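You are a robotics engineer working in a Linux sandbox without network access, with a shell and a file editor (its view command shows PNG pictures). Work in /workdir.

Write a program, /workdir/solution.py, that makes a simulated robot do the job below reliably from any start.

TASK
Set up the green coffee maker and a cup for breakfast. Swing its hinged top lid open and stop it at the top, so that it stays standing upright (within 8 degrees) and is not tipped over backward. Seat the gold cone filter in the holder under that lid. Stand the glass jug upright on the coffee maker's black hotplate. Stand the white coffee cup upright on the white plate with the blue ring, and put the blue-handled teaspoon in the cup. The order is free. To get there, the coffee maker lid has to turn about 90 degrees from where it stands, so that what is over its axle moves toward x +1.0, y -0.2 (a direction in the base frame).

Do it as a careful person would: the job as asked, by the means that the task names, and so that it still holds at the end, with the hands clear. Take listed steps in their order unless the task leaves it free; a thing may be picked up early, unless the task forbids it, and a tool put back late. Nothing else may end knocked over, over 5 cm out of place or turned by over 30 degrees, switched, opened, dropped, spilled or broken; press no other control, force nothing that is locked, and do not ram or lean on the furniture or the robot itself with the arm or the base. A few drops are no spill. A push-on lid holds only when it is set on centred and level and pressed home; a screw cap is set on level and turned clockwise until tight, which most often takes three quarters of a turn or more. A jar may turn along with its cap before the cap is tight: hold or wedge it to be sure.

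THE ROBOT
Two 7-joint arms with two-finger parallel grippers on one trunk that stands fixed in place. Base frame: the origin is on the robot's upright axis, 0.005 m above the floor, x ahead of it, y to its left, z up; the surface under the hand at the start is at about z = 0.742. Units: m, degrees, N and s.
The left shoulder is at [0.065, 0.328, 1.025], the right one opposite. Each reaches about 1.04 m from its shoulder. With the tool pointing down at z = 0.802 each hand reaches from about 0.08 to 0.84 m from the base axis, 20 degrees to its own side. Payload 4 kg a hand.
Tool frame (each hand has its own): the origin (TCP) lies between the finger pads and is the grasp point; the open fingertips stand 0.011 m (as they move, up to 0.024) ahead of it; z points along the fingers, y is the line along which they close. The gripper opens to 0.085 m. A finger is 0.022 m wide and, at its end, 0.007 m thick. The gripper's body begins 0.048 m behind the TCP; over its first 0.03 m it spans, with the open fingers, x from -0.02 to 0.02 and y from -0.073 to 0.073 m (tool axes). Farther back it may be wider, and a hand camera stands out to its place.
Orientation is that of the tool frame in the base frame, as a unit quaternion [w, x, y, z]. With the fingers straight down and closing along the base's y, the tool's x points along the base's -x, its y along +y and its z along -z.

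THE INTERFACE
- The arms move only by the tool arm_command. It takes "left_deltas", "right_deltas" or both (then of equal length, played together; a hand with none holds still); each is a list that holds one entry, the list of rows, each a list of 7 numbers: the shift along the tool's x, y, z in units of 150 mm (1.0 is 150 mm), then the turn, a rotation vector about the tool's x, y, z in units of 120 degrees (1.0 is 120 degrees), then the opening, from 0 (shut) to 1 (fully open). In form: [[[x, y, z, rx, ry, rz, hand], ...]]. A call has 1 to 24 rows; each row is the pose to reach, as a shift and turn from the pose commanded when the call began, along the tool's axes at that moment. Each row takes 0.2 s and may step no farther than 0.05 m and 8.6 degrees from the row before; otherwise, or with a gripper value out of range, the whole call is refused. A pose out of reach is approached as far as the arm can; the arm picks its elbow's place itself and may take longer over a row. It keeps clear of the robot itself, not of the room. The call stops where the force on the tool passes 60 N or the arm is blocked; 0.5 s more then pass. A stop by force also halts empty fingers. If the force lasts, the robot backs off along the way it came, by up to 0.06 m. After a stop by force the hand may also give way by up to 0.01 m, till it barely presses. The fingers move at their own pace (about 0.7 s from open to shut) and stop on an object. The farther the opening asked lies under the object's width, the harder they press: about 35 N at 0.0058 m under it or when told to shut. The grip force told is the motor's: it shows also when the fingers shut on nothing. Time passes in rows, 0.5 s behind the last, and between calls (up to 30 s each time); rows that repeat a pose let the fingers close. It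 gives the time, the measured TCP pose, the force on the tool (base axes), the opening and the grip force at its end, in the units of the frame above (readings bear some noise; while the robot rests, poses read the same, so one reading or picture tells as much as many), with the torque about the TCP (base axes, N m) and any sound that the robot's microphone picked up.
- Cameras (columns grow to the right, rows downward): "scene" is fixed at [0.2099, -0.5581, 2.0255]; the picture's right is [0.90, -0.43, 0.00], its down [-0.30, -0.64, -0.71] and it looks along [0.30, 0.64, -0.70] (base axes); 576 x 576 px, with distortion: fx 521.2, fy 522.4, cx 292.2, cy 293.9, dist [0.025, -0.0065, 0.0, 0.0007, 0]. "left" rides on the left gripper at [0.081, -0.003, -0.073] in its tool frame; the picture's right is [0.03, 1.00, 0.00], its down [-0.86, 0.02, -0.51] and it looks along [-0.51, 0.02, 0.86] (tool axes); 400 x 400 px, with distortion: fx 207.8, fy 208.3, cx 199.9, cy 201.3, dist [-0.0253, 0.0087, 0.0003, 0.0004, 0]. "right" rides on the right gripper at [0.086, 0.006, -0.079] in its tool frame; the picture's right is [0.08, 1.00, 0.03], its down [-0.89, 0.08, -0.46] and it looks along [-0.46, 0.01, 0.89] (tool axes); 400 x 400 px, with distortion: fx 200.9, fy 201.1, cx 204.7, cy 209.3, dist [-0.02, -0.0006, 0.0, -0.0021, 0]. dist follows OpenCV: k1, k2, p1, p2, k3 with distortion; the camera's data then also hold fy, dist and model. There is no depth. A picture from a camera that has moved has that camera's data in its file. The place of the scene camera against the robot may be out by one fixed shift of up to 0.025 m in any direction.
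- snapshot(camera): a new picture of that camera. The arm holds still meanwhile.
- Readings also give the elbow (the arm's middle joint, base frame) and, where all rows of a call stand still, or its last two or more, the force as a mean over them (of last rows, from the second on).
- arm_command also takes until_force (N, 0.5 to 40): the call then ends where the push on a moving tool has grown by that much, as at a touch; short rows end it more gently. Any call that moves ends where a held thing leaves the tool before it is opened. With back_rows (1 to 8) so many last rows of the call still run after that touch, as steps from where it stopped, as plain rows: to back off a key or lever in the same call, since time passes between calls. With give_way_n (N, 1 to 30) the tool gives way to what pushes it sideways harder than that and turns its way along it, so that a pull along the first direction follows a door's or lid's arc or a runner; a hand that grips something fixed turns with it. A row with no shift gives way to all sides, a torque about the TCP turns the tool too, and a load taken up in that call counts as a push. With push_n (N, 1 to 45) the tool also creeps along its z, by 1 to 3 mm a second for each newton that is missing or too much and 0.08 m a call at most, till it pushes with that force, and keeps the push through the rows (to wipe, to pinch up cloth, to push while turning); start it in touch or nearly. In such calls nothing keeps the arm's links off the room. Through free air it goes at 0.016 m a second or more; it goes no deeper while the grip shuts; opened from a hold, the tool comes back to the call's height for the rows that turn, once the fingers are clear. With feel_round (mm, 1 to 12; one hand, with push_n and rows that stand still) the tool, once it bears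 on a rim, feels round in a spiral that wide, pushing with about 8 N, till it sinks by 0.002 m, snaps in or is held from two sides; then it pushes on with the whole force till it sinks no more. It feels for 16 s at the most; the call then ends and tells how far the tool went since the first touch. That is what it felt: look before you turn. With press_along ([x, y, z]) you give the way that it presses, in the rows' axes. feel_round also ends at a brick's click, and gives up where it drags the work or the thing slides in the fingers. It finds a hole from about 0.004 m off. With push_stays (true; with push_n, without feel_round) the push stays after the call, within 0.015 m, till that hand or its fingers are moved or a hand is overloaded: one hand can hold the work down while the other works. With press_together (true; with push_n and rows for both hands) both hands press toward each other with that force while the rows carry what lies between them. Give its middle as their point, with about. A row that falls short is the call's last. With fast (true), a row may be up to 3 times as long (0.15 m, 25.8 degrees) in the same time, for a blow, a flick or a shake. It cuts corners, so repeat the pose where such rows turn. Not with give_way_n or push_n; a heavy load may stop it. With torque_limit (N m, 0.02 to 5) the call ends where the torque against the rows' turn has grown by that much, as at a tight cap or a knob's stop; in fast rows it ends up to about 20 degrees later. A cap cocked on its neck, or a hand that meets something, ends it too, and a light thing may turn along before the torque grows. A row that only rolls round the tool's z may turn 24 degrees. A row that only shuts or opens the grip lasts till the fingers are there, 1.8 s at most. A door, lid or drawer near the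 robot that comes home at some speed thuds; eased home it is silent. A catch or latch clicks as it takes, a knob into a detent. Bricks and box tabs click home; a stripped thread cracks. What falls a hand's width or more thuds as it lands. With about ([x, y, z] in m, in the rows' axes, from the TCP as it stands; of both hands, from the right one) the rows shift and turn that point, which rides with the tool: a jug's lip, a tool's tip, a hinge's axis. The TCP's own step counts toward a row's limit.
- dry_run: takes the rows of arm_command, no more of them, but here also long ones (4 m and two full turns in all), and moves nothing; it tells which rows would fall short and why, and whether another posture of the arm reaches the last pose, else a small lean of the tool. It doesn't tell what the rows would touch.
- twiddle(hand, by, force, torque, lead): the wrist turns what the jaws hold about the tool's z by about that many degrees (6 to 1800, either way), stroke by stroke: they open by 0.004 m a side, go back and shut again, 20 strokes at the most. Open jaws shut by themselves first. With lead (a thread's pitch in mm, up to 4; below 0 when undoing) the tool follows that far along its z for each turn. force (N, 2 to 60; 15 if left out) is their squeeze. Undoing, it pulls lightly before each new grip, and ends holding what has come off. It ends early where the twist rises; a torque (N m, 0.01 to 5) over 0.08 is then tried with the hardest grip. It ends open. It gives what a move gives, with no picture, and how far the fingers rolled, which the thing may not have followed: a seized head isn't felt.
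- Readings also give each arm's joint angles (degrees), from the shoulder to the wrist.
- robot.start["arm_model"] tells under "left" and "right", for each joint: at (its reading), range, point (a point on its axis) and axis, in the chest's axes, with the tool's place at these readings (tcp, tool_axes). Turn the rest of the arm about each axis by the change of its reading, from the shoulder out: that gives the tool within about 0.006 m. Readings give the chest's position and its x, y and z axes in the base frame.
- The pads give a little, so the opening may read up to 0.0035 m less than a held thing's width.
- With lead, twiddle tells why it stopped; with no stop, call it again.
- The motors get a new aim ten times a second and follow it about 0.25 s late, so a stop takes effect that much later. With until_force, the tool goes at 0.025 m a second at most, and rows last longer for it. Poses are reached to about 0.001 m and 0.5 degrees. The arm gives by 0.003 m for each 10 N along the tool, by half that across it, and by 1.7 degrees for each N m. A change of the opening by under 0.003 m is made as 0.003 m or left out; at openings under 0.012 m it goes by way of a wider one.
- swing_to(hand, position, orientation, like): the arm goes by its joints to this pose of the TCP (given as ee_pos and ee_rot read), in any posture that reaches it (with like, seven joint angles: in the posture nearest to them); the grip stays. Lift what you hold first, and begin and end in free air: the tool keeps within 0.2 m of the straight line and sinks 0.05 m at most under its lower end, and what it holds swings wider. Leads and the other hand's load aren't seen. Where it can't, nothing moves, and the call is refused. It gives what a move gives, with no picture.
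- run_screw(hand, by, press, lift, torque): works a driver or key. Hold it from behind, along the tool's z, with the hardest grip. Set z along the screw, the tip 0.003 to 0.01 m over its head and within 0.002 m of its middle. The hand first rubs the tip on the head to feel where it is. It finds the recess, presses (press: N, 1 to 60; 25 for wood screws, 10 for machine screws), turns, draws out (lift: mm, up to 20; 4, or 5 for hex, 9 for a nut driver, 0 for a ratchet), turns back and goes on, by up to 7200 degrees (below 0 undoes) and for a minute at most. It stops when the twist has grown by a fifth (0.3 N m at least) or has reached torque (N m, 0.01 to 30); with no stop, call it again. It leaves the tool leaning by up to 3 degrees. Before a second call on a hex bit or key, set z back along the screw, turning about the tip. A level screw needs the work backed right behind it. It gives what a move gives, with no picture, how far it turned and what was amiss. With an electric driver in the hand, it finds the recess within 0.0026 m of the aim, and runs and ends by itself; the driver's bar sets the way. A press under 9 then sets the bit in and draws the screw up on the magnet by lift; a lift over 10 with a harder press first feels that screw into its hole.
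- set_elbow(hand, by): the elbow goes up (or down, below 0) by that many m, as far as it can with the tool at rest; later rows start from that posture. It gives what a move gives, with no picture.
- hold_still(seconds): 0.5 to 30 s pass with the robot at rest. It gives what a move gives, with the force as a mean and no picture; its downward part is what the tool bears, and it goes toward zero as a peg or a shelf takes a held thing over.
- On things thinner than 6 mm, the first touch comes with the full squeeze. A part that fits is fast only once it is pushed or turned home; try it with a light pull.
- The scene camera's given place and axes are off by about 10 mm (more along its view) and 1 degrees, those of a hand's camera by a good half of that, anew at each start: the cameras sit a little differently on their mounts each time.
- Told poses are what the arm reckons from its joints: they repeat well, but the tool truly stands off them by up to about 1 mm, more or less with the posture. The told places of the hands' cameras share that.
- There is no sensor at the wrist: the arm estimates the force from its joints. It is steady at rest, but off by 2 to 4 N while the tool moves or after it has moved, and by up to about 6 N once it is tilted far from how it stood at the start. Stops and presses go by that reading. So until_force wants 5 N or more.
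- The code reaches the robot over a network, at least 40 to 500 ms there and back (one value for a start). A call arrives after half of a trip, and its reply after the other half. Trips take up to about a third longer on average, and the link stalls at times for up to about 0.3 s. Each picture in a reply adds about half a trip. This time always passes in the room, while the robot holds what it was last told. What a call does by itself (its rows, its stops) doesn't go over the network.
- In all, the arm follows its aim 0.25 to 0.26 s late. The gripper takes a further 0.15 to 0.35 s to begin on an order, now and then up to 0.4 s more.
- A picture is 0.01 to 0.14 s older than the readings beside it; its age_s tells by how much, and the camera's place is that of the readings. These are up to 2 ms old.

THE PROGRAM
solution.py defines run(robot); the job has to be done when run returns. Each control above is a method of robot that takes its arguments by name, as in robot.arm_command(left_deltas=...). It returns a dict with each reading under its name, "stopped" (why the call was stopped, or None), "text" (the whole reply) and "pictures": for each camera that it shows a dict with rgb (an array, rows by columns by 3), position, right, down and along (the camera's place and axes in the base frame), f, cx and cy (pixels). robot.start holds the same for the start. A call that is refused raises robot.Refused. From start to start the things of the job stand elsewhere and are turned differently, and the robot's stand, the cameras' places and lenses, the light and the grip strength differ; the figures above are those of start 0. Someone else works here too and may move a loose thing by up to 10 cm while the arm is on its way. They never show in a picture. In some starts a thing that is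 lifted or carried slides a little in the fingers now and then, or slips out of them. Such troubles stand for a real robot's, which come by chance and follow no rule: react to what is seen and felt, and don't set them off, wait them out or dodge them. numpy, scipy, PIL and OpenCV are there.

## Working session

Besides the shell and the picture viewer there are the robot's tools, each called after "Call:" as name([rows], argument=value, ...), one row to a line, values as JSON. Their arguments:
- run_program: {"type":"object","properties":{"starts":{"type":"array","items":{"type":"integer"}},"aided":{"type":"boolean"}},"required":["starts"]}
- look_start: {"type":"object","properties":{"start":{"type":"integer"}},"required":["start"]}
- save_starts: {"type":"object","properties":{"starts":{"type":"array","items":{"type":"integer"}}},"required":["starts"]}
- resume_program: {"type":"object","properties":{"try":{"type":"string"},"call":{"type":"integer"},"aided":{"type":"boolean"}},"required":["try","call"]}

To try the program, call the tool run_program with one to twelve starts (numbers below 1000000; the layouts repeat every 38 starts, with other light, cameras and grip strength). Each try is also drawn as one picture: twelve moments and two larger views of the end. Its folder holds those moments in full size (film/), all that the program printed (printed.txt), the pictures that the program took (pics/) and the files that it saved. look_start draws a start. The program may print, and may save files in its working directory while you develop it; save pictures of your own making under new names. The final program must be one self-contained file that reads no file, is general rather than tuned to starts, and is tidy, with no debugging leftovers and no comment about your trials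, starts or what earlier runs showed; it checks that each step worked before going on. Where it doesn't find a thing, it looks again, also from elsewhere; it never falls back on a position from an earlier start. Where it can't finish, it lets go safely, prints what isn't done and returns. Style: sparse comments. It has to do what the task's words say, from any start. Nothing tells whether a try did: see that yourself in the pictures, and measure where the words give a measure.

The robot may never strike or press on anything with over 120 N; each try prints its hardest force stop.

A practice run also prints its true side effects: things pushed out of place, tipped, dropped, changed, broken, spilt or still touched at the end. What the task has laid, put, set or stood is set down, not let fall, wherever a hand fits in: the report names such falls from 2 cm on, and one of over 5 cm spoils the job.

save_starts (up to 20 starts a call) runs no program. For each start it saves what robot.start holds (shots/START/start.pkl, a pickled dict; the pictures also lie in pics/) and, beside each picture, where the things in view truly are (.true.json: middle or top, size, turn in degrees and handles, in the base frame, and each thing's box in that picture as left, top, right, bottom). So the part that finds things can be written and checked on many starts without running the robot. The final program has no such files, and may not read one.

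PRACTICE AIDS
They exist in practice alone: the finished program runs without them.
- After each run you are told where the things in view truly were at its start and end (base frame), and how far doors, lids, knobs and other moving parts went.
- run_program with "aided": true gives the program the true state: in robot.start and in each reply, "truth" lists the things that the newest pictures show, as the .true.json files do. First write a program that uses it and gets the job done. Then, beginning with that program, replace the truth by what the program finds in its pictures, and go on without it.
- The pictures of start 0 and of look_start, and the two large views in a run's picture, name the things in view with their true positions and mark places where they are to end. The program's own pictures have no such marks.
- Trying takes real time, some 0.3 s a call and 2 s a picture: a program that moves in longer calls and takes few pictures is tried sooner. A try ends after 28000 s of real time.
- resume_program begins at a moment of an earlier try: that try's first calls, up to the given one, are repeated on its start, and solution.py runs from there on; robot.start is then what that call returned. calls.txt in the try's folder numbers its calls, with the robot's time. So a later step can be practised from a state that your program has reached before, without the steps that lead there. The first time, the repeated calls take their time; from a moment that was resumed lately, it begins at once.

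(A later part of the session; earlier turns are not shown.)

View /workdir/dev/a.png

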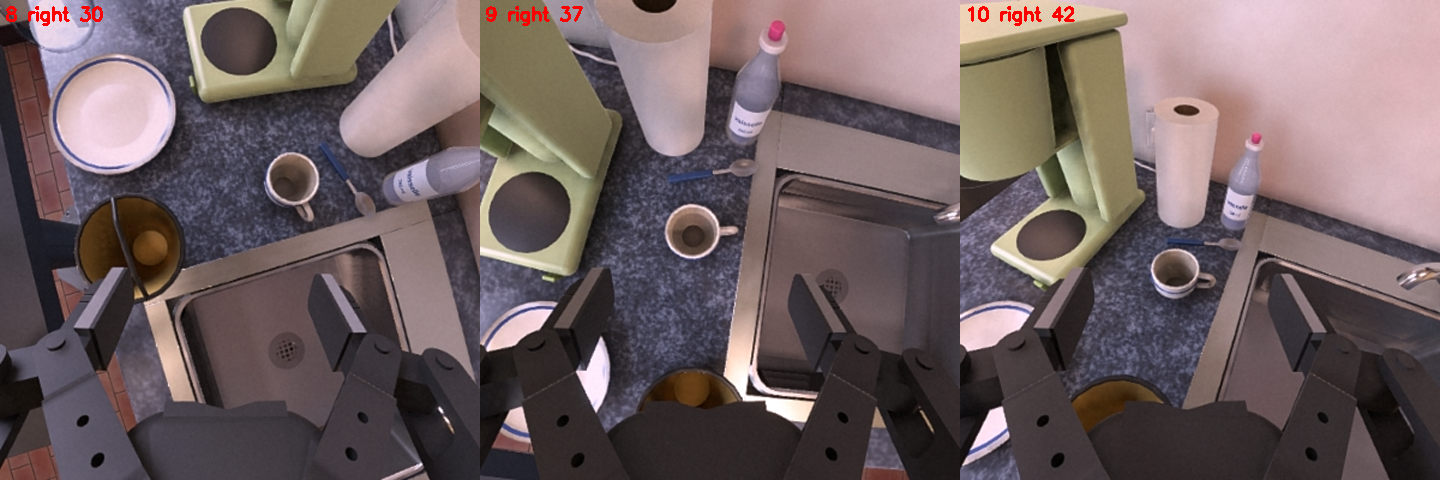

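```bash
cd /workdir/dev && wc -l src/*.py tail.py && cat build.sh && cat src/a_head.py src/b_cam.py src/c_kin.py
```

```text
   63 src/a_head.py
  158 src/b_cam.py
  161 src/c_kin.py
   80 src/d_things.py
   83 src/e1_looks.py
  226 src/e2_find.py
  236 src/f_body.py
  155 src/g_plans.py
  104 src/h_scene.py
  273 src/i_job.py
   49 tail.py
 1588 total
#!/bin/bash
cd /workdir/dev
if [ "$1" = final ]; then cat src/*.py | grep -v '# DEV' > ../solution.py; else cat src/*.py tail.py $1 > ../solution.py; fi
python -m py_compile ../solution.py && wc -l ../solution.py; rm -rf ../__pycache__
"""Sets up the coffee maker (lid, filter, jug) and a cup with a spoon on the plate."""
import collections
import functools
import itertools
from types import SimpleNamespace as Thing

import cv2
import numpy as np
from scipy.optimize import least_squares
from scipy.spatial import cKDTree
from scipy.spatial.transform import Rotation as Rot

UP = np.array([0.0, 0.0, 1.0])
ORIGIN = (np.zeros(3), np.eye(3))
HANDS = ("left", "right")
CAMERAS = (*HANDS, "scene")
FULL_OPEN = 0.085
HOVER = 0.065


class Failed(Exception):
    pass


def unit(v):
    return np.asarray(v, float) / np.linalg.norm(v)


def heading(deg):
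    a = np.radians(deg)
    return np.stack([np.cos(a), np.sin(a), np.zeros_like(a)], -1)


def bearing(v):
    return float(np.degrees(np.arctan2(v[1], v[0])))


def wrap(deg, period=360.0):
    return (deg + period / 2) % period - period / 2


def at(xy, z):
    return np.array([xy[0], xy[1], z])


def apart(a, b):
    return float(np.hypot(a[0] - b[0], a[1] - b[1]))


def turn(axis, deg):
    return cv2.Rodrigues(unit(axis) * np.radians(deg))[0]


def rotvec(R):
    return Rot.from_matrix(R).as_rotvec()


def tool_frame(azimuth, lean, roll=0.0):
    """Fingers lean from straight down toward the azimuth; without roll the camera is on top."""
    h = heading(azimuth)
    s, c = np.sin(np.radians(lean)), np.cos(np.radians(lean))
    z, x = h * s - UP * c, h * c + UP * s
    return np.column_stack([x, np.cross(z, x), z]) @ turn(UP, roll)


# ---------------------------------------------------------------- cameras

class View:
    """A picture; all views of one camera share its mount correction (turn, shift) and its tint."""

    def __init__(self, picture, camera):
        self.camera, self.maps = camera, None
        self.rgb = np.asarray(picture["rgb"], np.float32)
        self.told_axes = np.array([picture[k] for k in ("right", "down", "along")], float)
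        self.told_place = np.array(picture["position"], float)
        self.focal = np.array([picture["f"], picture.get("fy", picture["f"])])
        self.middle = np.array([picture["cx"], picture["cy"]])
        self.dist = np.array(picture.get("dist", np.zeros(5)), float)
        self.clear = np.ones(self.rgb.shape[:2], np.uint8)

    def hide_balls(self, balls):
        for pixel, depth, radius in zip(self.project(balls[:, :3]), self.depth(balls[:, :3]), balls[:, 3]):
            if depth > 0.08:
                cv2.circle(self.clear, pixel.astype(int).tolist(), int(radius * self.focal[0] / depth) + 2, 0, -1)

    def hide_fingers(self, tool, width):
        p, R = tool
        tip, gap = fingertip(width), width / 2
        for side in (-1, 1):
            pad = itertools.product((-0.017, 0.017), (gap - 0.007, gap + 0.02), (tip + 0.004, tip - 0.045))
            link = itertools.product((-0.024, 0.024), (gap - 0.012, gap + 0.045), (tip - 0.036, -0.06))
            for corners in (pad, link):
                pixels = self.project(p + (np.array(list(corners)) * [1, side, 1]) @ R.T)
                cv2.fillConvexPoly(self.clear, cv2.convexHull(pixels.astype(np.int32)), 0)

    def frame(self):
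        mount = self.camera.mount
        return cv2.Rodrigues(mount[:3])[0] @ self.told_axes, self.told_place + mount[3:] @ self.told_axes

    @property
    def place(self):
        return self.frame()[1]

    def depth(self, points):
        axes, place = self.frame()
        return (points - place) @ axes[2]

    def distort(self, x, y):
        k1, k2, p1, p2, k3 = self.dist
        r = np.minimum(x * x + y * y, 3.0)
        gain = 1 + r * (k1 + r * (k2 + r * k3))
        return np.stack([x * gain + 2 * p1 * x * y + p2 * (r + 2 * x * x),
                         y * gain + p1 * (r + 2 * y * y) + 2 * p2 * x * y], -1)

    def project(self, points):
        axes, place = self.frame()
        q = (points - place) @ axes.T
        depth = np.maximum(q[..., 2], 1e-4)
        x, y = np.clip(q[..., 0] / depth, -9, 9), np.clip(q[..., 1] / depth, -9, 9)
        return self.distort(x, y) * self.focal + self.middle

    def rays(self, pixels):
        seen = (pixels - self.middle) / self.focal
        true = seen.copy()
        for _ in range(4):
            true += seen - self.distort(true[..., 0], true[..., 1])
        return np.concatenate([true, np.ones_like(true[..., :1])], -1) @ self.frame()[0]

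    def on_level(self, pixels, z):
        rays, place = self.rays(pixels), self.place
        return place + rays * (z - place[2]) / rays[..., 2:]

    def sample(self, points, image=None):
        """Colours at a 2-D array of points, and whether each is in view."""
        pixels = self.project(points).astype(np.float32)
        image = self.rgb if image is None else image
        colours = cv2.remap(image, pixels, None, cv2.INTER_LINEAR, borderMode=cv2.BORDER_REPLICATE)
        return colours, cv2.remap(self.clear, pixels, None, cv2.INTER_NEAREST) > 0


def fingertip(width):
    """How far the fingertips stand ahead of the TCP."""
    return float(np.interp(width, [0, 0.02, 0.04, 0.06, 0.075, 0.085], [0.024, 0.0235, 0.0215, 0.018, 0.0143, 0.011]))


def level_grid(x_range, y_range, z, step):
    x, y = np.meshgrid(np.arange(*x_range, step), np.arange(*y_range, step))
    return np.stack([x, y, np.full_like(x, z)], -1)


def blur(image, sigma):
    return cv2.GaussianBlur(image, (0, 0), sigma)


def texture_matches(views, z, reach):
    """Pairs of pixels that show the same bit of the speckled worktop."""
    step, half = 0.002, 12
    grid = level_grid((0.2, 0.95), (-0.42, 0.5), z, step)
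    maps = []
    for view in views:
        rgb, clear = view.sample(grid)
        grey = np.log(rgb.mean(-1) + 10)
        band = blur(grey, 0.8) - blur(grey, 3.5)
        rough = blur(np.abs(band), 2.5)
        speckled = (clear & (rough > 0.02) & (rough < 0.2)).astype(np.float32)
        maps.append((band / (rough + 0.03) * clear, cv2.blur(speckled, (2 * half, 2 * half)) > 0.9))
    edge = half + reach
    spots = list(itertools.product(range(edge, grid.shape[0] - edge, 14), range(edge, grid.shape[1] - edge, 14)))
    matches = []
    for i, j in itertools.combinations(range(len(views)), 2):
        (a, good_a), (b, good_b) = maps[i], maps[j]
        here, shifts = [], []
        for r, c in spots:
            if not (good_a[r, c] and good_b[r, c]):
                continue
            fit = cv2.matchTemplate(b[r - edge:r + edge + 1, c - edge:c + edge + 1],
                                    a[r - half:r + half + 1, c - half:c + half + 1], cv2.TM_CCOEFF_NORMED)
            _, best, _, (x, y) = cv2.minMaxLoc(fit)
            if best < 0.6 or min(x, y) == 0 or max(x, y) == 2 * reach:
                continue
            shift = [x - reach + peak_offset(*fit[y, x - 1:x + 2]), y - reach + peak_offset(*fit[y - 1:y + 2, x]), 0]
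            fit[max(y - 3, 0):y + 4, max(x - 3, 0):x + 4] = 0
            if fit.max() < best - 0.25:
                here.append(grid[r, c])
                shifts.append(shift)
        if len(here) >= 4:
            here = np.array(here)
            matches.append((views[i], views[j], views[i].project(here), views[j].project(here + np.array(shifts) * step)))
    return matches


def peak_offset(before, peak, after):
    return 0.5 * (after - before) / np.maximum(2 * peak - before - after, 1e-9)


def calibrate(views, z):
    """Corrects the cameras' mounts so that all views agree on the worktop; returns its height."""
    cameras = list({view.camera.name: view.camera for view in views}.values())
    mounts = [camera.mount for camera in cameras]
    spread = np.tile([0.012] * 3 + [0.006] * 3, len(mounts))
    for reach in (24, 6):
        matches = texture_matches(views, z, reach)
        if sum(len(m[2]) for m in matches) < 60:
            raise Failed("the worktop is not made out")

        def misfit(x):
            for k, mount in enumerate(mounts):
                mount[:] = x[6 * k:6 * k + 6]
            gaps = [(a.on_level(pa, x[-1]) - b.on_level(pb, x[-1]))[:, :2].ravel() for a, b, pa, pb in matches]
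            gaps = np.concatenate(gaps) / 0.0007
            return np.concatenate([np.sign(gaps) * np.sqrt(np.log1p(gaps ** 2)), x[:-1] / spread])

        x = least_squares(misfit, np.append(np.concatenate(mounts), z), x_scale=0.01, max_nfev=40).x
        misfit(x)
        z = x[-1]
    for camera in cameras:
        colours = [pick(blur(view.rgb, 2), pixels) for a, b, pa, pb in matches for view, pixels in ((a, pa), (b, pb)) if view.camera is camera]
        camera.tint = np.median(np.log(np.vstack(colours) + 8), 0) if colours else None
    for view in views:
        view.maps = None
    return z


# ---------------------------------------------------------------- arm and room models

def between(start, poses, step, degrees):
    """Poses in small steps from start through all the given ones."""
    path = []
    for (p0, R0), (p1, R1) in zip([start] + poses, poses):
        swing = rotvec(R0.T @ R1)
        count = int(max(np.linalg.norm(p1 - p0) / step, np.degrees(np.linalg.norm(swing)) / degrees)) + 1
        path += [(p0 + (p1 - p0) * t, R0 @ cv2.Rodrigues(swing * t)[0]) for t in np.arange(1, count + 1) / count]
    return path


def compose(a, b):
    return a[0] + a[1] @ b[0], a[1] @ b[1]


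def inverse(a):
    return -a[1].T @ a[0], a[1].T


def differs(a, b, distance, degrees):
    return np.linalg.norm(a[0] - b[0]) > distance or np.degrees(np.linalg.norm(rotvec(a[1].T @ b[1]))) > degrees


def shifted(pose, shift):
    return pose[0] + shift, pose[1]


def backed(pose, distance):
    return shifted(pose, -distance * pose[1][:, 2])


class Arm:
    SEEDS = np.radians([[0, -10, 0, 100, 0, 60, 0], [45, -30, 35, 105, 0, 55, 10], [100, -45, 75, 95, 10, 70, 50],
                        [-40, 35, -60, 80, 10, 60, 40], [-30, 20, 0, 70, 0, 50, 0], [-45, -25, -40, 105, 0, 55, -30],
                        [0, 5, 0, 90, 120, -70, -90], [0, 5, 0, 90, -120, -70, 90]])

    def __init__(self, model, chest, chest_axes):
        to_base = np.array(chest_axes, float).T
        self.home = np.radians(model["at"])
        self.limits = np.radians(model["range"])
        self.points = chest + np.array(model["point"]) @ to_base.T
        self.axes = np.array([unit(to_base @ a) for a in model["axis"]])
        self.links = np.diff(np.vstack([self.points, chest + to_base @ model["tcp"]]), axis=0)
        self.tool_axes = Rot.from_matrix(to_base @ np.array(model["tool_axes"]).T).as_matrix()

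    def forward(self, q):
        """Tool pose, joint places and joint axes."""
        R, p = np.eye(3), self.points[0]
        joints, axes = np.empty((7, 3)), np.empty((7, 3))
        for i, change in enumerate(self.axes * (q - self.home)[:, None]):
            joints[i], axes[i] = p, R @ self.axes[i]
            R = R @ cv2.Rodrigues(change)[0]
            p = p + R @ self.links[i]
        return (p, R @ self.tool_axes), joints, axes

    def settle(self, q, pose, rounds):
        """Least joint motion from q to the pose, as the arm's own controller goes."""
        for _ in range(rounds):
            (p, R), joints, axes = self.forward(q)
            error = np.concatenate([pose[0] - p, cv2.Rodrigues(pose[1] @ R.T)[0].ravel()])
            if np.abs(error).max() < 3e-4:
                return q
            J = np.hstack([np.cross(axes, p - joints), axes]).T
            change = J.T @ np.linalg.solve(J @ J.T + 1e-5 * np.eye(6), error)
            q = q + change / max(1.0, np.abs(change).max() / 0.5)
        return None

    def slack(self, q):
        """Degrees left to the nearest joint limit, counting a nearly straight elbow as one."""
        return np.degrees(min((q - self.limits[:, 0]).min(), (self.limits[:, 1] - q).min(), q[3] - 0.3))

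    def may_reach(self, pose):
        return 0.26 < np.linalg.norm(backed(pose, 0.31)[0] - self.points[1]) < 0.725

    def postures(self, pose, near):
        found = []
        for seed in [near, *self.SEEDS]:
            q = self.settle(seed, pose, 25)
            if q is not None:
                q = wrap(q, 2 * np.pi)
                if self.slack(q) > 6 and all(np.abs(q - other).max() > 0.25 for other in found):
                    found.append(q)
        return sorted(found, key=lambda q: np.linalg.norm(q - near) - 0.04 * min(self.slack(q), 30))

    def follow(self, q, poses, spare):
        """The postures on a straight way through the poses, or None if it leaves less than the spare degrees."""
        track = [q]
        for pose in between(self.forward(q)[0], poses, 0.02, 5):
            q = self.settle(q, pose, 6)
            if q is None or self.slack(q) < spare or np.abs(q - track[-1]).max() > 0.3:
                return None
            track.append(q)
        return track


def hand_balls(width):
    """Balls (x, y, z, radius) that cover the hand in the tool frame; the pads come first."""
    tip, gap = fingertip(width), width / 2
    balls = [(x, side * (gap + 0.004), tip - back, 0.004)
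             for side in (-1, 1) for x in (-0.007, 0.007) for back in (0.004, 0.017, 0.03)]
    for side in (-1, 1):
        balls += [(0, side * (gap + 0.012), tip - 0.047, 0.017), (0, side * (0.035 + 0.6 * gap), -0.042, 0.016),
                  (0, side * (0.053 + 0.2 * gap), -0.066, 0.015), (0, side * (0.04 + 0.45 * gap), -0.088, 0.016),
                  (0, side * 0.018, -0.068, 0.022), (0.064, side * 0.03, -0.161, 0.021)]
    balls += [(0, 0, -0.1, 0.033), (0, 0, -0.13, 0.042), (0, 0, -0.17, 0.042), (0, 0, -0.21, 0.044),
              (0, 0, -0.26, 0.055), (0, 0, -0.31, 0.07), (0.085, 0, -0.102, 0.026), (0.055, 0, -0.118, 0.013),
              (-0.043, 0, -0.099, 0.02), (-0.043, 0, -0.115, 0.02)]
    return np.array(balls)


PADS = 12


def placed(balls, pose):
    return np.column_stack([pose[0] + balls[:, :3] @ pose[1].T, balls[:, 3]])


def link_balls(joints):
    t = np.linspace(0.2, 1, 6)[:, None]
    centres = np.vstack([joints[1] + (joints[3] - joints[1]) * t, joints[3] + (joints[5] - joints[3]) * t])
    return np.column_stack([centres, np.full(len(centres), 0.068)])


def box(pose, low, high):
    middle, half = (np.array(high) + low) / 2, (np.array(high) - low) / 2

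    def distance(points):
        out = np.abs((points - pose[0]) @ pose[1] - middle) - half
        return np.linalg.norm(np.maximum(out, 0), axis=1) + np.minimum(out.max(1), 0)
    return distance


def cone(pose, low, high, low_radius, high_radius):
    def distance(points):
        x, y, z = ((points - pose[0]) @ pose[1]).T
        side = np.hypot(x, y) - np.interp(z, [low, high], [low_radius, high_radius])
        end = np.maximum(low - z, z - high)
        return np.hypot(np.maximum(side, 0), np.maximum(end, 0)) + np.minimum(np.maximum(side, end), 0)
    return distance


def ring(pose, z, radius, thickness):
    def distance(points):
        local = (points - pose[0]) @ pose[1]
        return np.hypot(np.hypot(local[:, 0], local[:, 1]) - radius, local[:, 2] - z) - thickness
    return distance


def joined(a, b):
    return lambda points: np.minimum(a(points), b(points))


def cloud(balls):
    return lambda points: (np.linalg.norm(points[:, None] - balls[:, :3], axis=2) - balls[:, 3]).min(1)


def clearance(balls, solids):
    return min((solid(balls[:, :3]) - balls[:, 3]).min() for solid in solids)
```

```bash
cd /workdir/dev && cat src/d_things.py src/f_body.py
```

```text
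# ---------------------------------------------------------------- shapes of the things
# Each thing's frame has its origin under its middle (the maker's: under the hotplate) and z up.
# x points to the maker's back, to a handle, along the filter's bar, or to the spoon's bowl.
# Cup, plate and spoon are a set: their measures are multiplied by its size.

HOTPLATE_HEIGHT, HOLDER_SEAT, HOLDER_TOP = 0.03, 0.192, 0.305
HINGE = np.array([0.181, 0.0, 0.312])
JUG_GRIP = np.array([0.079, 0.0, 0.127])
FILTER_BAR = 0.104
CUP_RADIUS, CUP_HEIGHT = 0.0335, 0.057
PLATE_FLOOR, PLATE_HEIGHT = 0.0095, 0.0215
SPOON_LENGTH = 0.138


def yaw_of(pose):
    return bearing(pose[1][:, 0])


def tilt_of(pose):
    return float(np.degrees(np.arccos(np.clip(pose[1][2, 2], -1, 1))))


def in_maker(maker, u, v, z):
    return maker.pose[0] + maker.pose[1] @ [u, v, z]


def lid_pose(maker, angle):
    return compose(maker.pose, (HINGE, turn([0, 1, 0], angle)))


def spoon_pose(cup, ahead, height, azimuth, slope):
    """The spoon sloping down toward the azimuth, its tip so far ahead of and above the cup's foot."""
    axes = turn(UP, azimuth) @ turn([0, 1, 0], slope)
    return cup.pose[0] + cup.size * (heading(azimuth) * ahead + UP * height - axes @ [SPOON_LENGTH / 2, 0, 0.004]), axes


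def solids_of(name, thing):
    pose, size = thing.pose, thing.size
    if name == "maker":
        return {"base": box(pose, (-0.09, -0.08, 0), (0.185, 0.08, HOTPLATE_HEIGHT)),
                "column": box(pose, (0.066, -0.078, 0), (0.185, 0.078, HOLDER_TOP)),
                "holder": cone(pose, 0.189, 0.265, 0.061, 0.074),
                "rim": ring(pose, 0.294, 0.071, 0.012),
                "wall": box(pose, (0.27, -2, -1), (1, 2, 2)),
                "hood": box(pose, (-0.24, 0.23, 0.68), (1, 1, 2)),
                "shelf": box(pose, (0.02, -2, 0.57), (1, -0.4, 2)),
                "tap": box(pose, (0.05, -0.85, 0), (1, -0.52, 0.17))}
    if name == "lid":
        return {"back": box(pose, (-0.2, -0.083, -0.007), (0.005, 0.083, 0.011)),
                "front": cone(compose(pose, (HINGE * [-1, 0, 0], np.eye(3))), -0.007, 0.011, 0.088, 0.088),
                "tab": box(pose, (-0.279, -0.027, -0.005), (-0.25, 0.027, 0.005))}
    if name == "jug":
        return {"wall": cone(pose, 0, 0.137, 0.066, 0.051), "handle": box(pose, (0.05, -0.011, 0.04), (0.112, 0.011, 0.14))}
    if name == "filter":
        return {"wall": joined(cone(pose, 0, 0.065, 0.028, 0.054), ring(pose, 0.079, 0.054, 0.01)),
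                "handle": box(pose, (-0.06, -0.004, 0.08), (0.06, 0.004, 0.108))}
    if name == "cup":
        r = CUP_RADIUS * size
        return {"wall": cone(pose, 0, CUP_HEIGHT * size, r, r), "handle": box(pose, (r, -0.004, 0.3 * r), (1.95 * r, 0.004, 1.6 * r))}
    if name == "plate":
        return {"floor": cone(pose, 0, PLATE_FLOOR * size, 0.08 * size, 0.08 * size),
                "slope": ring(pose, 0.008 * size, 0.072 * size, 0.008), "rim": ring(pose, 0.014 * size, 0.085 * size, 0.0075)}
    if name == "spoon":
        half = SPOON_LENGTH * size / 2
        return {"handle": box(pose, (-half, -0.014, 0), (half, 0.014, 0.009))}
    return {"body": cone(pose, 0, 0.215, 0.052, 0.052) if name == "roll" else cone(pose, 0, 0.192, 0.037, 0.037)}


def balls_of(name, thing):
    """Balls that cover a carried thing, in its frame."""
    rings, extra = {
        "jug": ([(0.05, 0.012, 0.012), (0.042, 0.045, 0.02), (0.036, 0.085, 0.02), (0.04, 0.125, 0.012)],
                [(0.099, 0, 0.05, 0.013), (0.095, 0, 0.11, 0.015)]),
        "filter": ([(0.02, 0.008, 0.008), (0.028, 0.042, 0.016), (0.054, 0.082, 0.009)], []),
        "cup": ([(0.013, 0.01, 0.01), (0.023, 0.03, 0.012), (0.023, 0.047, 0.012)], [(0.05, 0, 0.033, 0.016)]),
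        "spoon": ([], [(x, 0, 0.004, 0.01) for x in np.linspace(-0.062, 0.058, 7)]),
    }[name]
    return thing.size * np.array([(*(heading(a)[:2] * r), z, ball) for r, z, ball in rings for a in range(0, 360, 30)] + extra)


# ---------------------------------------------------------------- moving the robot

class Body:
    def __init__(self, robot):
        self.robot, self.reading = robot, robot.start
        chest = np.array(robot.start["chest position"])
        self.arms = {h: Arm(robot.start["arm_model"][h], chest, robot.start["chest axes"]) for h in HANDS}
        self.opening = {h: self.width(h) for h in HANDS}
        self.cameras = {name: Thing(name=name, mount=np.zeros(6), tint=None) for name in CAMERAS}

    def pose(self, hand):
        w, x, y, z = self.reading[hand + "_ee_rot"]
        return np.array(self.reading[hand + "_ee_pos"], float), Rot.from_quat([x, y, z, w]).as_matrix()

    def joints(self, hand):
        return np.radians(self.reading[hand + "_joint angles"])

    def width(self, hand):
        return float(self.reading[hand + "_grip_width"])

    def balls(self, hand, q=None):
        pose, joints, _ = self.arms[hand].forward(self.joints(hand) if q is None else q)
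        return np.vstack([placed(hand_balls(self.width(hand)), pose), link_balls(joints)])

    def view(self, camera, reply=None):
        view = View((reply or self.robot.snapshot(camera=camera))["pictures"][camera], self.cameras[camera])
        for hand in HANDS:
            if hand == camera:
                view.hide_fingers(self.pose(hand), self.width(hand))
            else:
                view.hide_balls(self.balls(hand))
        return view

    def send(self, hand, steps, **guard):
        opening = float(np.clip(self.opening[hand] / FULL_OPEN, 0, 1))
        rows = [[*map(float, step), opening] for step in steps]
        self.reading = self.robot.arm_command(**{hand + "_deltas": [rows]}, **guard)
        return self.reading["stopped"]

    def move(self, hand, poses, step=0.03, degrees=7, **guard):
        """Straight through the poses; returns why it stopped short, or None."""
        path = between(self.pose(hand), poses, step, degrees)
        for first in range(0, len(path), 24):
            p0, R0 = self.pose(hand)
            if first and np.linalg.norm(p0 - path[first - 1][0]) > 0.012:
                return "fell short"
            steps = [[*(R0.T @ (p - p0) / 0.15), *(np.degrees(rotvec(R0.T @ R)) / 120)] for p, R in path[first:first + 24]]
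            stopped = self.send(hand, steps, **guard)
            if stopped:
                return stopped
        return "fell short" if np.linalg.norm(self.pose(hand)[0] - path[-1][0]) > 0.012 else None

    def grip(self, hand, opening):
        self.opening[hand] = opening
        self.send(hand, np.zeros((4, 6)))
        return self.width(hand)

    def swing(self, hand, goal):
        """By the joints to a posture, in pieces short enough to keep to the checked way."""
        arm, start = self.arms[hand], self.joints(hand)
        count = int(np.abs(goal - start).max() / 0.9) + 1
        for piece in range(count):
            postures = [start + (goal - start) * (piece + t) / count for t in (0.25, 0.5, 0.75, 1)]
            poses = [arm.forward(q)[0] for q in postures]
            x, y, z, w = Rot.from_matrix(poses[-1][1]).as_quat().tolist()
            try:
                self.reading = self.robot.swing_to(hand=hand, position=poses[-1][0].tolist(), orientation=[w, x, y, z],
                                                   like=np.degrees(postures[-1]).tolist())
                stopped = self.reading["stopped"]
            except self.robot.Refused:
                print('REFUSED', np.degrees(self.joints(hand)).round(), np.degrees(postures[-1]).round())  # DEV
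                stopped = self.move(hand, poses, 0.04, 8)
            if stopped or (piece < count - 1 and np.abs(self.joints(hand) - postures[-1]).max() > 0.7):
                return False
        return True


class Planner:
    """Checks ways against the arm's limits and everything known to be in the room."""

    def __init__(self, body, scene):
        self.body, self.scene, self.things = body, scene, scene.things
        self.random, self.failures = np.random.default_rng(0), collections.Counter()

    def whim(self, name):
        """A cost that leads to other plans once the same step has failed repeatedly."""
        return self.random.uniform(0, max(self.failures[name] - 1, 0) * 1.5)

    def solids(self, hand, skip=()):
        other = HANDS[hand == "left"]
        found = [cloud(self.body.balls(other)[PADS:] + [0, 0, 0, 0.03]),
                 box(ORIGIN, (-0.1, -0.06, 0), (0.03, 0.06, 2)), box(ORIGIN, (-0.15, -0.13, 1.43), (0.11, 0.13, 2))]
        for name, thing in self.things.items():
            found += [solid for part, solid in solids_of(name, thing).items() if name not in skip and (name, part) not in skip]
        return found

    def hand_room(self, hand, poses, width, solids):
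        balls = np.array([placed(hand_balls(width), pose) for pose in poses])
        trunk = cone((self.body.arms[hand].points[1], np.eye(3)), -0.3, 0.07, 0.085, 0.085)
        above = (balls[:, PADS:, 2] - balls[:, PADS:, 3]).min() - self.scene.level
        return min(above, clearance(balls.reshape(-1, 4), solids + [trunk]))

    def passes(self, hand, q, poses, solids, margin):
        """Whether the arm can go straight through the poses; plans are made with a margin of 1."""
        arm = self.body.arms[hand]
        postures = arm.follow(q, poses, 1 + 8 * margin)
        if postures is None:
            return False
        balls = np.vstack([link_balls(arm.forward(q)[1]) for q in postures[::-2]])
        return min(clearance(balls, solids), (balls[:, 2] - balls[:, 3]).min() - self.scene.level) > 0.012 * margin - 0.004

    def entry(self, hand, poses, solids):
        """A posture at the first pose from which the arm can follow the others."""
        for q in self.body.arms[hand].postures(poses[0], self.body.joints(hand)):
            if self.passes(hand, q, poses[1:], solids, 1):
                return q
        return None

    def swing_room(self, hand, a, b, solids):
        """Least room on a swing, where less is asked for close to its ends."""
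        arm, width = self.body.arms[hand], self.body.width(hand)
        count = int(np.abs(b - a).max() / 0.05) + 2
        states = [arm.forward(a + (b - a) * t) for t in np.linspace(0, 1, count)]
        tips = np.array([state[0][0] for state in states])
        wanted = np.minimum(0.02, 0.2 * np.minimum(*(np.linalg.norm(tips - tips[k], axis=1) for k in (0, -1))))
        balls = np.array([np.vstack([placed(hand_balls(width), pose), link_balls(joints)]) for pose, joints, _ in states])
        balls[..., 3] += wanted[:, None]
        balls = balls.reshape(-1, 4)
        own = self.hand_room(hand, [state[0] for state in states], width, [])
        return min(own, clearance(balls, solids), (balls[:, 2] - balls[:, 3]).min() - self.scene.level)

    def way(self, hand, goal):
        """Postures to swing through to the goal."""
        arm, start, solids = self.body.arms[hand], self.body.joints(hand), self.solids(hand)
        least = min(0.0, *(self.swing_room(hand, q, q, solids) - 0.001 for q in (start, goal)))
        if self.swing_room(hand, start, goal, solids) >= least:
            return [goal]
        random = np.random.default_rng(0)
        middles = [(start + goal) / 2 + random.normal(0, spread, 7) for spread in np.linspace(0.15, 1.0, 400)]
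        for middle in middles:
            legs = (middle, middle), (start, middle), (middle, goal)
            if arm.slack(middle) > 5 and all(self.swing_room(hand, a, b, solids) >= (0.03 if a is b else least) for a, b in legs):
                return [middle, goal]
        raise Failed(f"no free way for the {hand} arm")

    def travel(self, hand, goal):
        for _ in range(3):
            if np.abs(self.body.joints(hand) - goal).max() < 0.02:
                return
            if all(self.body.swing(hand, q) for q in self.way(hand, goal)):
                return
        raise Failed(f"the {hand} arm does not get through")

    def go(self, hand, pose):
        """Takes the hand to the pose if there is room for it; tells whether there was."""
        solids = self.solids(hand)
        if self.hand_room(hand, [pose], self.body.width(hand), solids) < 0.012:
            return False
        q = self.entry(hand, [pose], solids)
        if q is not None:
            self.travel(hand, q)
        return q is not None

    def load_passes(self, hand, name, route):
        """Whether the carried thing keeps off everything but what it starts from and lands on."""
        start, load = self.things[name].pose, balls_of(name, self.things[name])
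        for poses, skip in (([start, *route.way, route.landing[0]], [name]), (route.landing, [name, *route.onto])):
            balls = np.vstack([placed(load, pose) for pose in between(poses[0], poses[1:], 0.02, 12)])
            for solid in self.solids(hand, skip):
                if clearance(balls, [solid]) < min(0.004, clearance(placed(load, start), [solid]) - 0.002):
                    return False
        return True

    def carry(self, name, grips, routes):
        """The cheapest hand, grip and route with which the thing can be taken and landed, or None."""
        options = []
        for hand in HANDS:
            beside = {part: self.solids(hand, [(name, part)]) for part in ("handle", "wall")}
            for grip in grips:
                take = compose(self.things[name].pose, grip.pose)
                reach = [backed(take, gap) for gap in (HOVER, HOVER / 2, 0)]
                room = self.hand_room(hand, reach, grip.opening, beside[grip.part]) if all(map(self.body.arms[hand].may_reach, reach)) else -1
                if room > 0.002:
                    cost = grip.cost + 300 * max(0.0, 0.014 - room) + self.whim(name)
                    options += [(cost + route.cost, hand, grip, take, room, k) for k, route in enumerate(routes)]
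        is_open = functools.cache(lambda hand, k: self.load_passes(hand, name, routes[k]))
        solids, tried = {hand: self.solids(hand, [name]) for hand in HANDS}, collections.Counter()
        for _, hand, grip, take, room, k in sorted(options, key=lambda option: option[0]):
            poses = [backed(take, HOVER), take, *tool_poses(routes[k], grip.pose)]
            if tried[hand, id(grip)] > 12 or not all(map(self.body.arms[hand].may_reach, poses)) or not is_open(hand, k):
                continue
            if self.hand_room(hand, between(poses[2], poses[3:], 0.025, 10), grip.opening, solids[hand]) > min(0.008, room - 0.001):
                posture = self.entry(hand, poses, solids[hand])
                if posture is not None:
                    return Thing(name=name, hand=hand, posture=posture, route=routes[k], grip=grip.pose, swivel=ORIGIN,
                                 opening=grip.opening, width=grip.width)
                tried[hand, id(grip)] += 1
        return None

    def lift_lid(self):
        """The cheapest way to get the fingers under the lid's tab and raise it upright, or None."""
        angles = [self.scene.lid_angle - 2, *np.linspace(self.scene.lid_angle, 89, 19)]
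        options = list(itertools.product(((90, 100), (82, 108)), (15, 25, 5), (("right", 1), ("left", -1))))
        for leans, azimuth, (hand, side) in sorted(options, key=lambda option: options.index(option) / 3 + self.whim("lid")):
            arc = lid_push(self.things["maker"], angles, side * azimuth, leans)
            poses = [backed(arc[0], HOVER), *arc, backed(arc[-1], HOVER)]
            if self.hand_room(hand, poses, 0, self.solids(hand, ["lid", ("maker", "rim")])) > 0:
                posture = self.entry(hand, poses, self.solids(hand, ["lid"]))
                if posture is not None:
                    return Thing(name="lid", hand=hand, posture=posture, arc=arc, angle=angles[-1])
        return None

    def can_follow(self, plan, poses):
        return self.passes(plan.hand, self.body.joints(plan.hand), poses, self.solids(plan.hand, [plan.name]), 0)

    def onward(self, plan, routes):
        """The nearest landing that the thing in the hand can be taken to."""
        (p, R), solids = self.things[plan.name].pose, self.solids(plan.hand, [plan.name])

        def effort(route):
            return route.cost + 30 * np.linalg.norm(route.landing[0][0] - p) + 5 * np.linalg.norm(rotvec(R.T @ route.landing[0][1]))

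        for route in sorted(routes, key=effort):
            route.way = []
            poses = tool_poses(route, plan.grip)
            path = between(self.body.pose(plan.hand), poses, 0.025, 10)
            if self.hand_room(plan.hand, path, plan.opening, solids) > 0 and self.load_passes(plan.hand, plan.name, route) and self.can_follow(plan, poses):
                return route
        raise Failed("there is no way on from here")


def tool_poses(route, grip):
    poses = [compose(pose, grip) for pose in (*route.way, *route.landing)]
    return [*poses, backed(poses[-1], HOVER)]
```

```bash
cd /workdir/dev && cat src/g_plans.py src/h_scene.py
```

```text
# ---------------------------------------------------------------- grips and routes
# A grip is the tool's pose in the thing's frame. A route lists the thing's poses on the way and in landing.

def pinch(cost, point, axes, width, opening, depth, part="handle"):
    """The grip whose fingertips, shut to that width, end so deep past the point."""
    return Thing(cost=cost, pose=(point + axes[:, 2] * (depth - fingertip(width)), axes), width=width, opening=opening, part=part)


def angle_between(a, b):
    return np.linalg.norm(rotvec(a.T @ b))


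def jug_grips(jug):
    return [pinch(abs(lean - 68) / 15, JUG_GRIP, tool_frame(180, lean), 0.022, 0.05, 0.018) for lean in (68, 60, 76)]


def jug_routes(things):
    """Low over the worktop where it is free, up to the hotplate, then in under the holder with the handle outward."""
    maker, (p, R) = things["maker"], things["jug"].pose
    low, high = 0.012, HOTPLATE_HEIGHT + 0.011
    routes = []
    for handle, side in itertools.product(range(105, 256, 15), (135, 155, 180)):
        end = maker.pose[1] @ turn(UP, handle)

        def out(distance, z):
            return in_maker(maker, *heading(side)[:2] * distance, z), end

        cost = abs(handle - 150) / 60 + abs(side - 150) / 60 + angle_between(R, end) / 2
        ways = [(p + UP * low, R), out(0.2, low), out(0.2, high)], [(at(p, maker.pose[0][2] + high), R)]
        routes += [Thing(cost=cost + k, way=way, landing=[out(0.145, high), out(0, high), out(0, HOTPLATE_HEIGHT)], onto=["maker"])
                   for k, way in enumerate(ways)]
    return routes


def filter_grips(cone_filter):
    return [pinch(abs(lean - 52) / 15, UP * FILTER_BAR, tool_frame(azimuth, lean), 0.0065, 0.04, 0.015)
            for azimuth in (0, 180) for lean in (52, 60, 44, 66)]


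def filter_routes(things):
    """Up beside the maker, over the holder and down into it."""
    maker, (p, R) = things["maker"], things["filter"].pose
    over = in_maker(maker, 0, 0, HOLDER_TOP + 0.022)
    beside = over + min(0.165, apart(p, over)) * heading(bearing(p - over))
    routes = []
    for yaw, swing in itertools.product(range(0, 360, 15), (0, -15, 15)):
        end = turn(UP, yaw)
        high = end @ turn([0, 1, 0], swing)
        routes.append(Thing(cost=abs(swing) / 8 + angle_between(R, end) / 2, way=[(p + UP * 0.13, R), (beside, high)], onto=["maker"],
                            landing=[(over, high), (over - UP * 0.09, end), (in_maker(maker, 0, 0, HOLDER_SEAT), end)]))
    return routes


def wall_grips(radius, height, width):
    """Grips with one finger inside a vessel's rim."""
    grips = []
    for azimuth, lean, roll, side in itertools.product(range(0, 360, 20), (5, 25, 45, 60), (0, 180), (-1, 1)):
        axes = tool_frame(azimuth, lean, roll)
        if lean < 1200 * radius + 10:
            grips.append(pinch(5 + abs(lean - 15) / 20, UP * height + side * radius * axes[:, 1], axes, width, 0.028, 0.015, "wall"))
    return grips


def cup_grips(cup):
    r = CUP_RADIUS * cup.size
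    leans = (25, 0), (10, 0), (40, 0), (55, 0), (5, 180), (20, 180)
    return [pinch(abs(lean - 25) / 30 + roll / 180, UP * 1.2 * r, tool_frame(azimuth, lean, roll), 2 * r, FULL_OPEN, 0.012, "wall")
            for azimuth in range(0, 360, 15) for lean, roll in leans] + wall_grips(0.92 * r, CUP_HEIGHT * cup.size, 0.007)


def cup_routes(things):
    maker, plate, (p, R) = things["maker"], things["plate"], things["cup"].pose
    goal = plate.pose[0] + UP * PLATE_FLOOR * plate.size
    z = plate.pose[0][2] + PLATE_HEIGHT * plate.size + 0.016
    routes = []
    for angle, detour in itertools.product(range(-120, 121, 30), (0, 0.05, 0.1)):
        middle = (p + goal) / 2
        middle = middle + detour * heading(bearing(middle - maker.pose[0]))
        end = turn(UP, yaw_of((p, R)) + angle)
        routes.append(Thing(cost=abs(angle) / 120 + detour * 5, way=[(at(p, z), R), (at(middle, z), turn(UP, angle / 2) @ R)],
                            landing=[(at(goal, z), end), (goal, end)], onto=["plate"]))
    return routes


def spoon_grips(spoon, places=(-0.28, -0.2, -0.36), opening=0.026):
    grips = []
    for along, lean, roll in itertools.product(places, (20, 10, 30, 0, -12, 42, -24), (0, 180)):
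        tip = np.array([along * SPOON_LENGTH * spoon.size + 0.007 * np.sign(lean), 0, 0.011 * np.sin(np.radians(abs(lean))) + 0.001])
        grips.append(pinch(abs(along + 0.26) * 8 + abs(lean - 18) / 15, tip, tool_frame(0, lean, roll), 0.0115 * spoon.size, opening, 0))
    return grips


def swivel(spoon, angle):
    """How a spoon turns where it lies when the fingers close askew on its handle."""
    pivot, R = np.array([-0.24 * SPOON_LENGTH * spoon.size, 0, 0]), turn(UP, angle)
    return pivot - R @ pivot, R


def spoon_routes(things):
    """Bowl first and steeply down into the cup, then over till the handle is near the rim."""
    cup, (p, R) = things["cup"], things["spoon"].pose
    routes = []
    for azimuth, detour in itertools.product(range(0, 360, 15), (0, 0.07)):
        middle = at((p + cup.pose[0]) / 2, cup.pose[0][2] + CUP_HEIGHT * cup.size + 0.045)
        middle = middle + detour * heading(bearing(middle - things["maker"].pose[0]))
        angle = wrap(azimuth - yaw_of((p, R)))
        landing = [spoon_pose(cup, ahead, height, azimuth, slope)
                   for ahead, height, slope in ((0, CUP_HEIGHT + 0.018, 65), (0.007, 0.023, 65), (0.01, 0.009, 55))]
        routes.append(Thing(cost=abs(angle) / 120 + detour * 5, landing=landing, onto=["cup", "plate"],
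                            way=[(p + UP * 0.03, R), (middle, turn(UP, angle / 2) @ R @ turn([0, 1, 0], 20))]))
    return routes


def turning_grips(name, thing):
    """Grips with which the wrist can turn a thing round or stand it up."""
    if name == "jug":
        return [pinch(abs(lean - 15) / 60, JUG_GRIP + [-0.004, 0, 0.002], tool_frame(180, lean, roll), 0.022, 0.05, 0.014)
                for lean in (0, 15, 30, 45) for roll in (0, 180)] + wall_grips(0.048, 0.134, 0.007)
    if name == "filter":
        return [pinch(abs(lean) / 60, UP * FILTER_BAR, tool_frame(180, lean, roll), 0.0065, 0.04, 0.014)
                for lean in range(-60, 61, 20) for roll in (0, 180)] + wall_grips(0.057, 0.086, 0.011)
    return WAYS[name][0](thing)


def righted(pose):
    """The axes of a thing that is stood upright by the shortest turn."""
    return turn(np.cross(pose[1][:, 2], UP) + [1e-9, 0, 0], tilt_of(pose)) @ pose[1]


def turning_routes(thing, goal):
    (p, R), (place, end) = thing.pose, goal
    lift = UP * (0.012 + tilt_of(thing.pose) / 4000)
    short = wrap(yaw_of(goal) - bearing(righted(thing.pose)[:, 0]))
    routes = []
    for angle in (short, short - np.copysign(360, short)):
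        if abs(angle) < 230:
            way = [(p + (place - p) * t + lift, turn(UP, angle * (t - 1)) @ end) for t in (1 / 3, 2 / 3)]
            routes.append(Thing(cost=abs(angle) / 180, way=[(p + lift, R), *way], landing=[shifted(goal, UP * 0.012), goal], onto=[]))
    return routes


WAYS = {"jug": (jug_grips, jug_routes), "filter": (filter_grips, filter_routes),
        "cup": (cup_grips, cup_routes), "spoon": (spoon_grips, spoon_routes)}


def lid_push(maker, angles, azimuth, leans):
    """Poses of the shut fingers with the upper edge of their tips under the lid's tab."""
    poses = []
    for angle in angles:
        R = maker.pose[1] @ tool_frame(azimuth, np.interp(angle, [0, 90], leans))
        touch = compose(lid_pose(maker, angle), (np.array([-0.269, 0, -0.004]), np.eye(3)))[0]
        poses.append((touch - R @ [0.011, 0.006 * np.clip(azimuth / 5, -1, 1), fingertip(0)], R))
    return poses


# ---------------------------------------------------------------- what is known of the scene

class Scene:
    SURE, LIKELY = 0.55, 0.33
    LOOSE = ("plate", "jug", "filter", "cup", "spoon")
    TIPPED = {"jug": (34, 96), "filter": (68,), "cup": (86,)}

    def __init__(self):
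        self.things, self.unsure = {}, {"maker", "lid", *self.LOOSE}
        self.level, self.lid_angle = 0.9, 0.0  # a kitchen worktop's usual height, until it is measured

    def grounds(self, views, name):
        others = {other: thing for other, thing in self.things.items() if other != name}
        return [backdrop(view, others) for view in views if view.camera.tint is not None]

    def searched(self, name, grounds, tilts=()):
        grid, allowed = level_grid((0.2, 0.95), (-0.42, 0.5), self.level, STEP), 1
        if name != "maker":
            u, v, _ = np.moveaxis((grid - self.things["maker"].pose[0]) @ self.things["maker"].pose[1], -1, 0)
            allowed = (np.abs(u + 0.04) < 0.3) & (np.abs(v + 0.06) < 0.35)
        size = self.things["plate"].size if name in ("plate", "cup", "spoon") and "plate" in self.things else 1.0
        return search(name, size, grounds, grid, allowed, tilts)

    def homes(self, name):
        """The poses that the thing can have where it belongs."""
        maker, upright = self.things["maker"], turn(UP, yaw_of(self.things[name].pose))
        if name in ("jug", "filter"):
            return [(in_maker(maker, 0, 0, HOTPLATE_HEIGHT if name == "jug" else HOLDER_SEAT), upright)]
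        if name == "cup" and "plate" in self.things:
            return [(self.things["plate"].pose[0] + UP * PLATE_FLOOR * self.things["plate"].size, upright)]
        if name == "spoon" and "cup" in self.things:
            return [spoon_pose(self.things["cup"], 0.015, 0.007, azimuth, 48) for azimuth in range(0, 360, 15)]
        return []

    def fits(self, name, grounds):
        """Fits where the thing was, where it belongs, and anywhere on the worktop."""
        known = self.things.get(name)
        if known:
            yield fit(name, known, grounds, freedoms_at(known.pose))
            homes = [fit(name, Thing(pose=pose, size=known.size), grounds, freedoms_at(pose), (6, 3)) for pose in self.homes(name)]
            yield from sorted(homes, key=lambda thing: -thing.support)[:1]
        yield self.searched(name, grounds)
        if name in self.TIPPED:
            yield self.searched(name, grounds, self.TIPPED[name])

    def update(self, views, names):
        for name in names:
            known, best = self.things.get(name), None
            for found in self.fits(name, self.grounds(views, name)):
                if best is None or found.support > max(best.support + 0.1, 0.45):
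                    best = found
                if best.support > self.SURE:
                    break
            vars(self).setdefault("last", {})[name] = best  # DEV
            if best.support < self.LIKELY:
                self.unsure |= {name} - {"roll", "bottle"}
                continue
            self.unsure.discard(name)
            if name != "maker" or known is None or len(views) > 5 or differs(best.pose, known.pose, 0.008, 4):
                self.things[name] = best
        if "maker" in self.things:
            self.set_lid(self.lid_angle)

    def drop(self, name):
        thing = self.things[name]
        thing.pose = at(thing.pose[0], self.level), turn(UP, yaw_of(thing.pose))
        self.unsure.add(name)

    def set_lid(self, angle):
        self.lid_angle = angle
        self.things["lid"] = Thing(pose=lid_pose(self.things["maker"], angle), size=1.0)

    def update_lid(self, views):
        maker, grounds = self.things["maker"], self.grounds(views, "lid")
        fits = [fit("lid", Thing(pose=lid_pose(maker, angle), size=1.0), grounds, HINGED, (6, 3)) for angle in range(0, 101, 5)]
        best = max(fits, key=lambda lid: lid.support)
        self.last["lid"] = best  # DEV
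        self.unsure.add("lid")
        if best.support > self.LIKELY:
            self.unsure.discard("lid")
            self.set_lid(float(np.degrees(rotvec(maker.pose[1].T @ best.pose[1])[1])))

    def done(self, name):
        if self.unsure & {name, GOALS[name][0]}:
            return False
        if name == "lid":
            return abs(self.lid_angle - 90) < 5
        pose, base = self.things[name].pose, self.things[GOALS[name][0]]
        if name == "spoon":
            bowl = pose[0] + 0.35 * SPOON_LENGTH * base.size * pose[1][:, 0]
            return apart(bowl, base.pose[0]) < 0.022 and bowl[2] - base.pose[0][2] < 0.04 and tilt_of(base.pose) < 8
        home = self.homes(name)[0][0]
        return apart(pose[0], home) < (0.025 if name == "cup" else 0.012) and abs(pose[0][2] - home[2]) < 0.005 and tilt_of(pose) < 6


def freedoms_at(pose):
    return LEVEL if tilt_of(pose) < 0.1 else FREE


GOALS = {"jug": ("maker", "the jug is to stand on the hotplate"), "lid": ("maker", "the lid is to stand upright"),
         "filter": ("maker", "the filter is to sit in its holder"), "cup": ("plate", "the cup is to stand on the plate"),
         "spoon": ("cup", "the spoon is to be in the cup")}
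```

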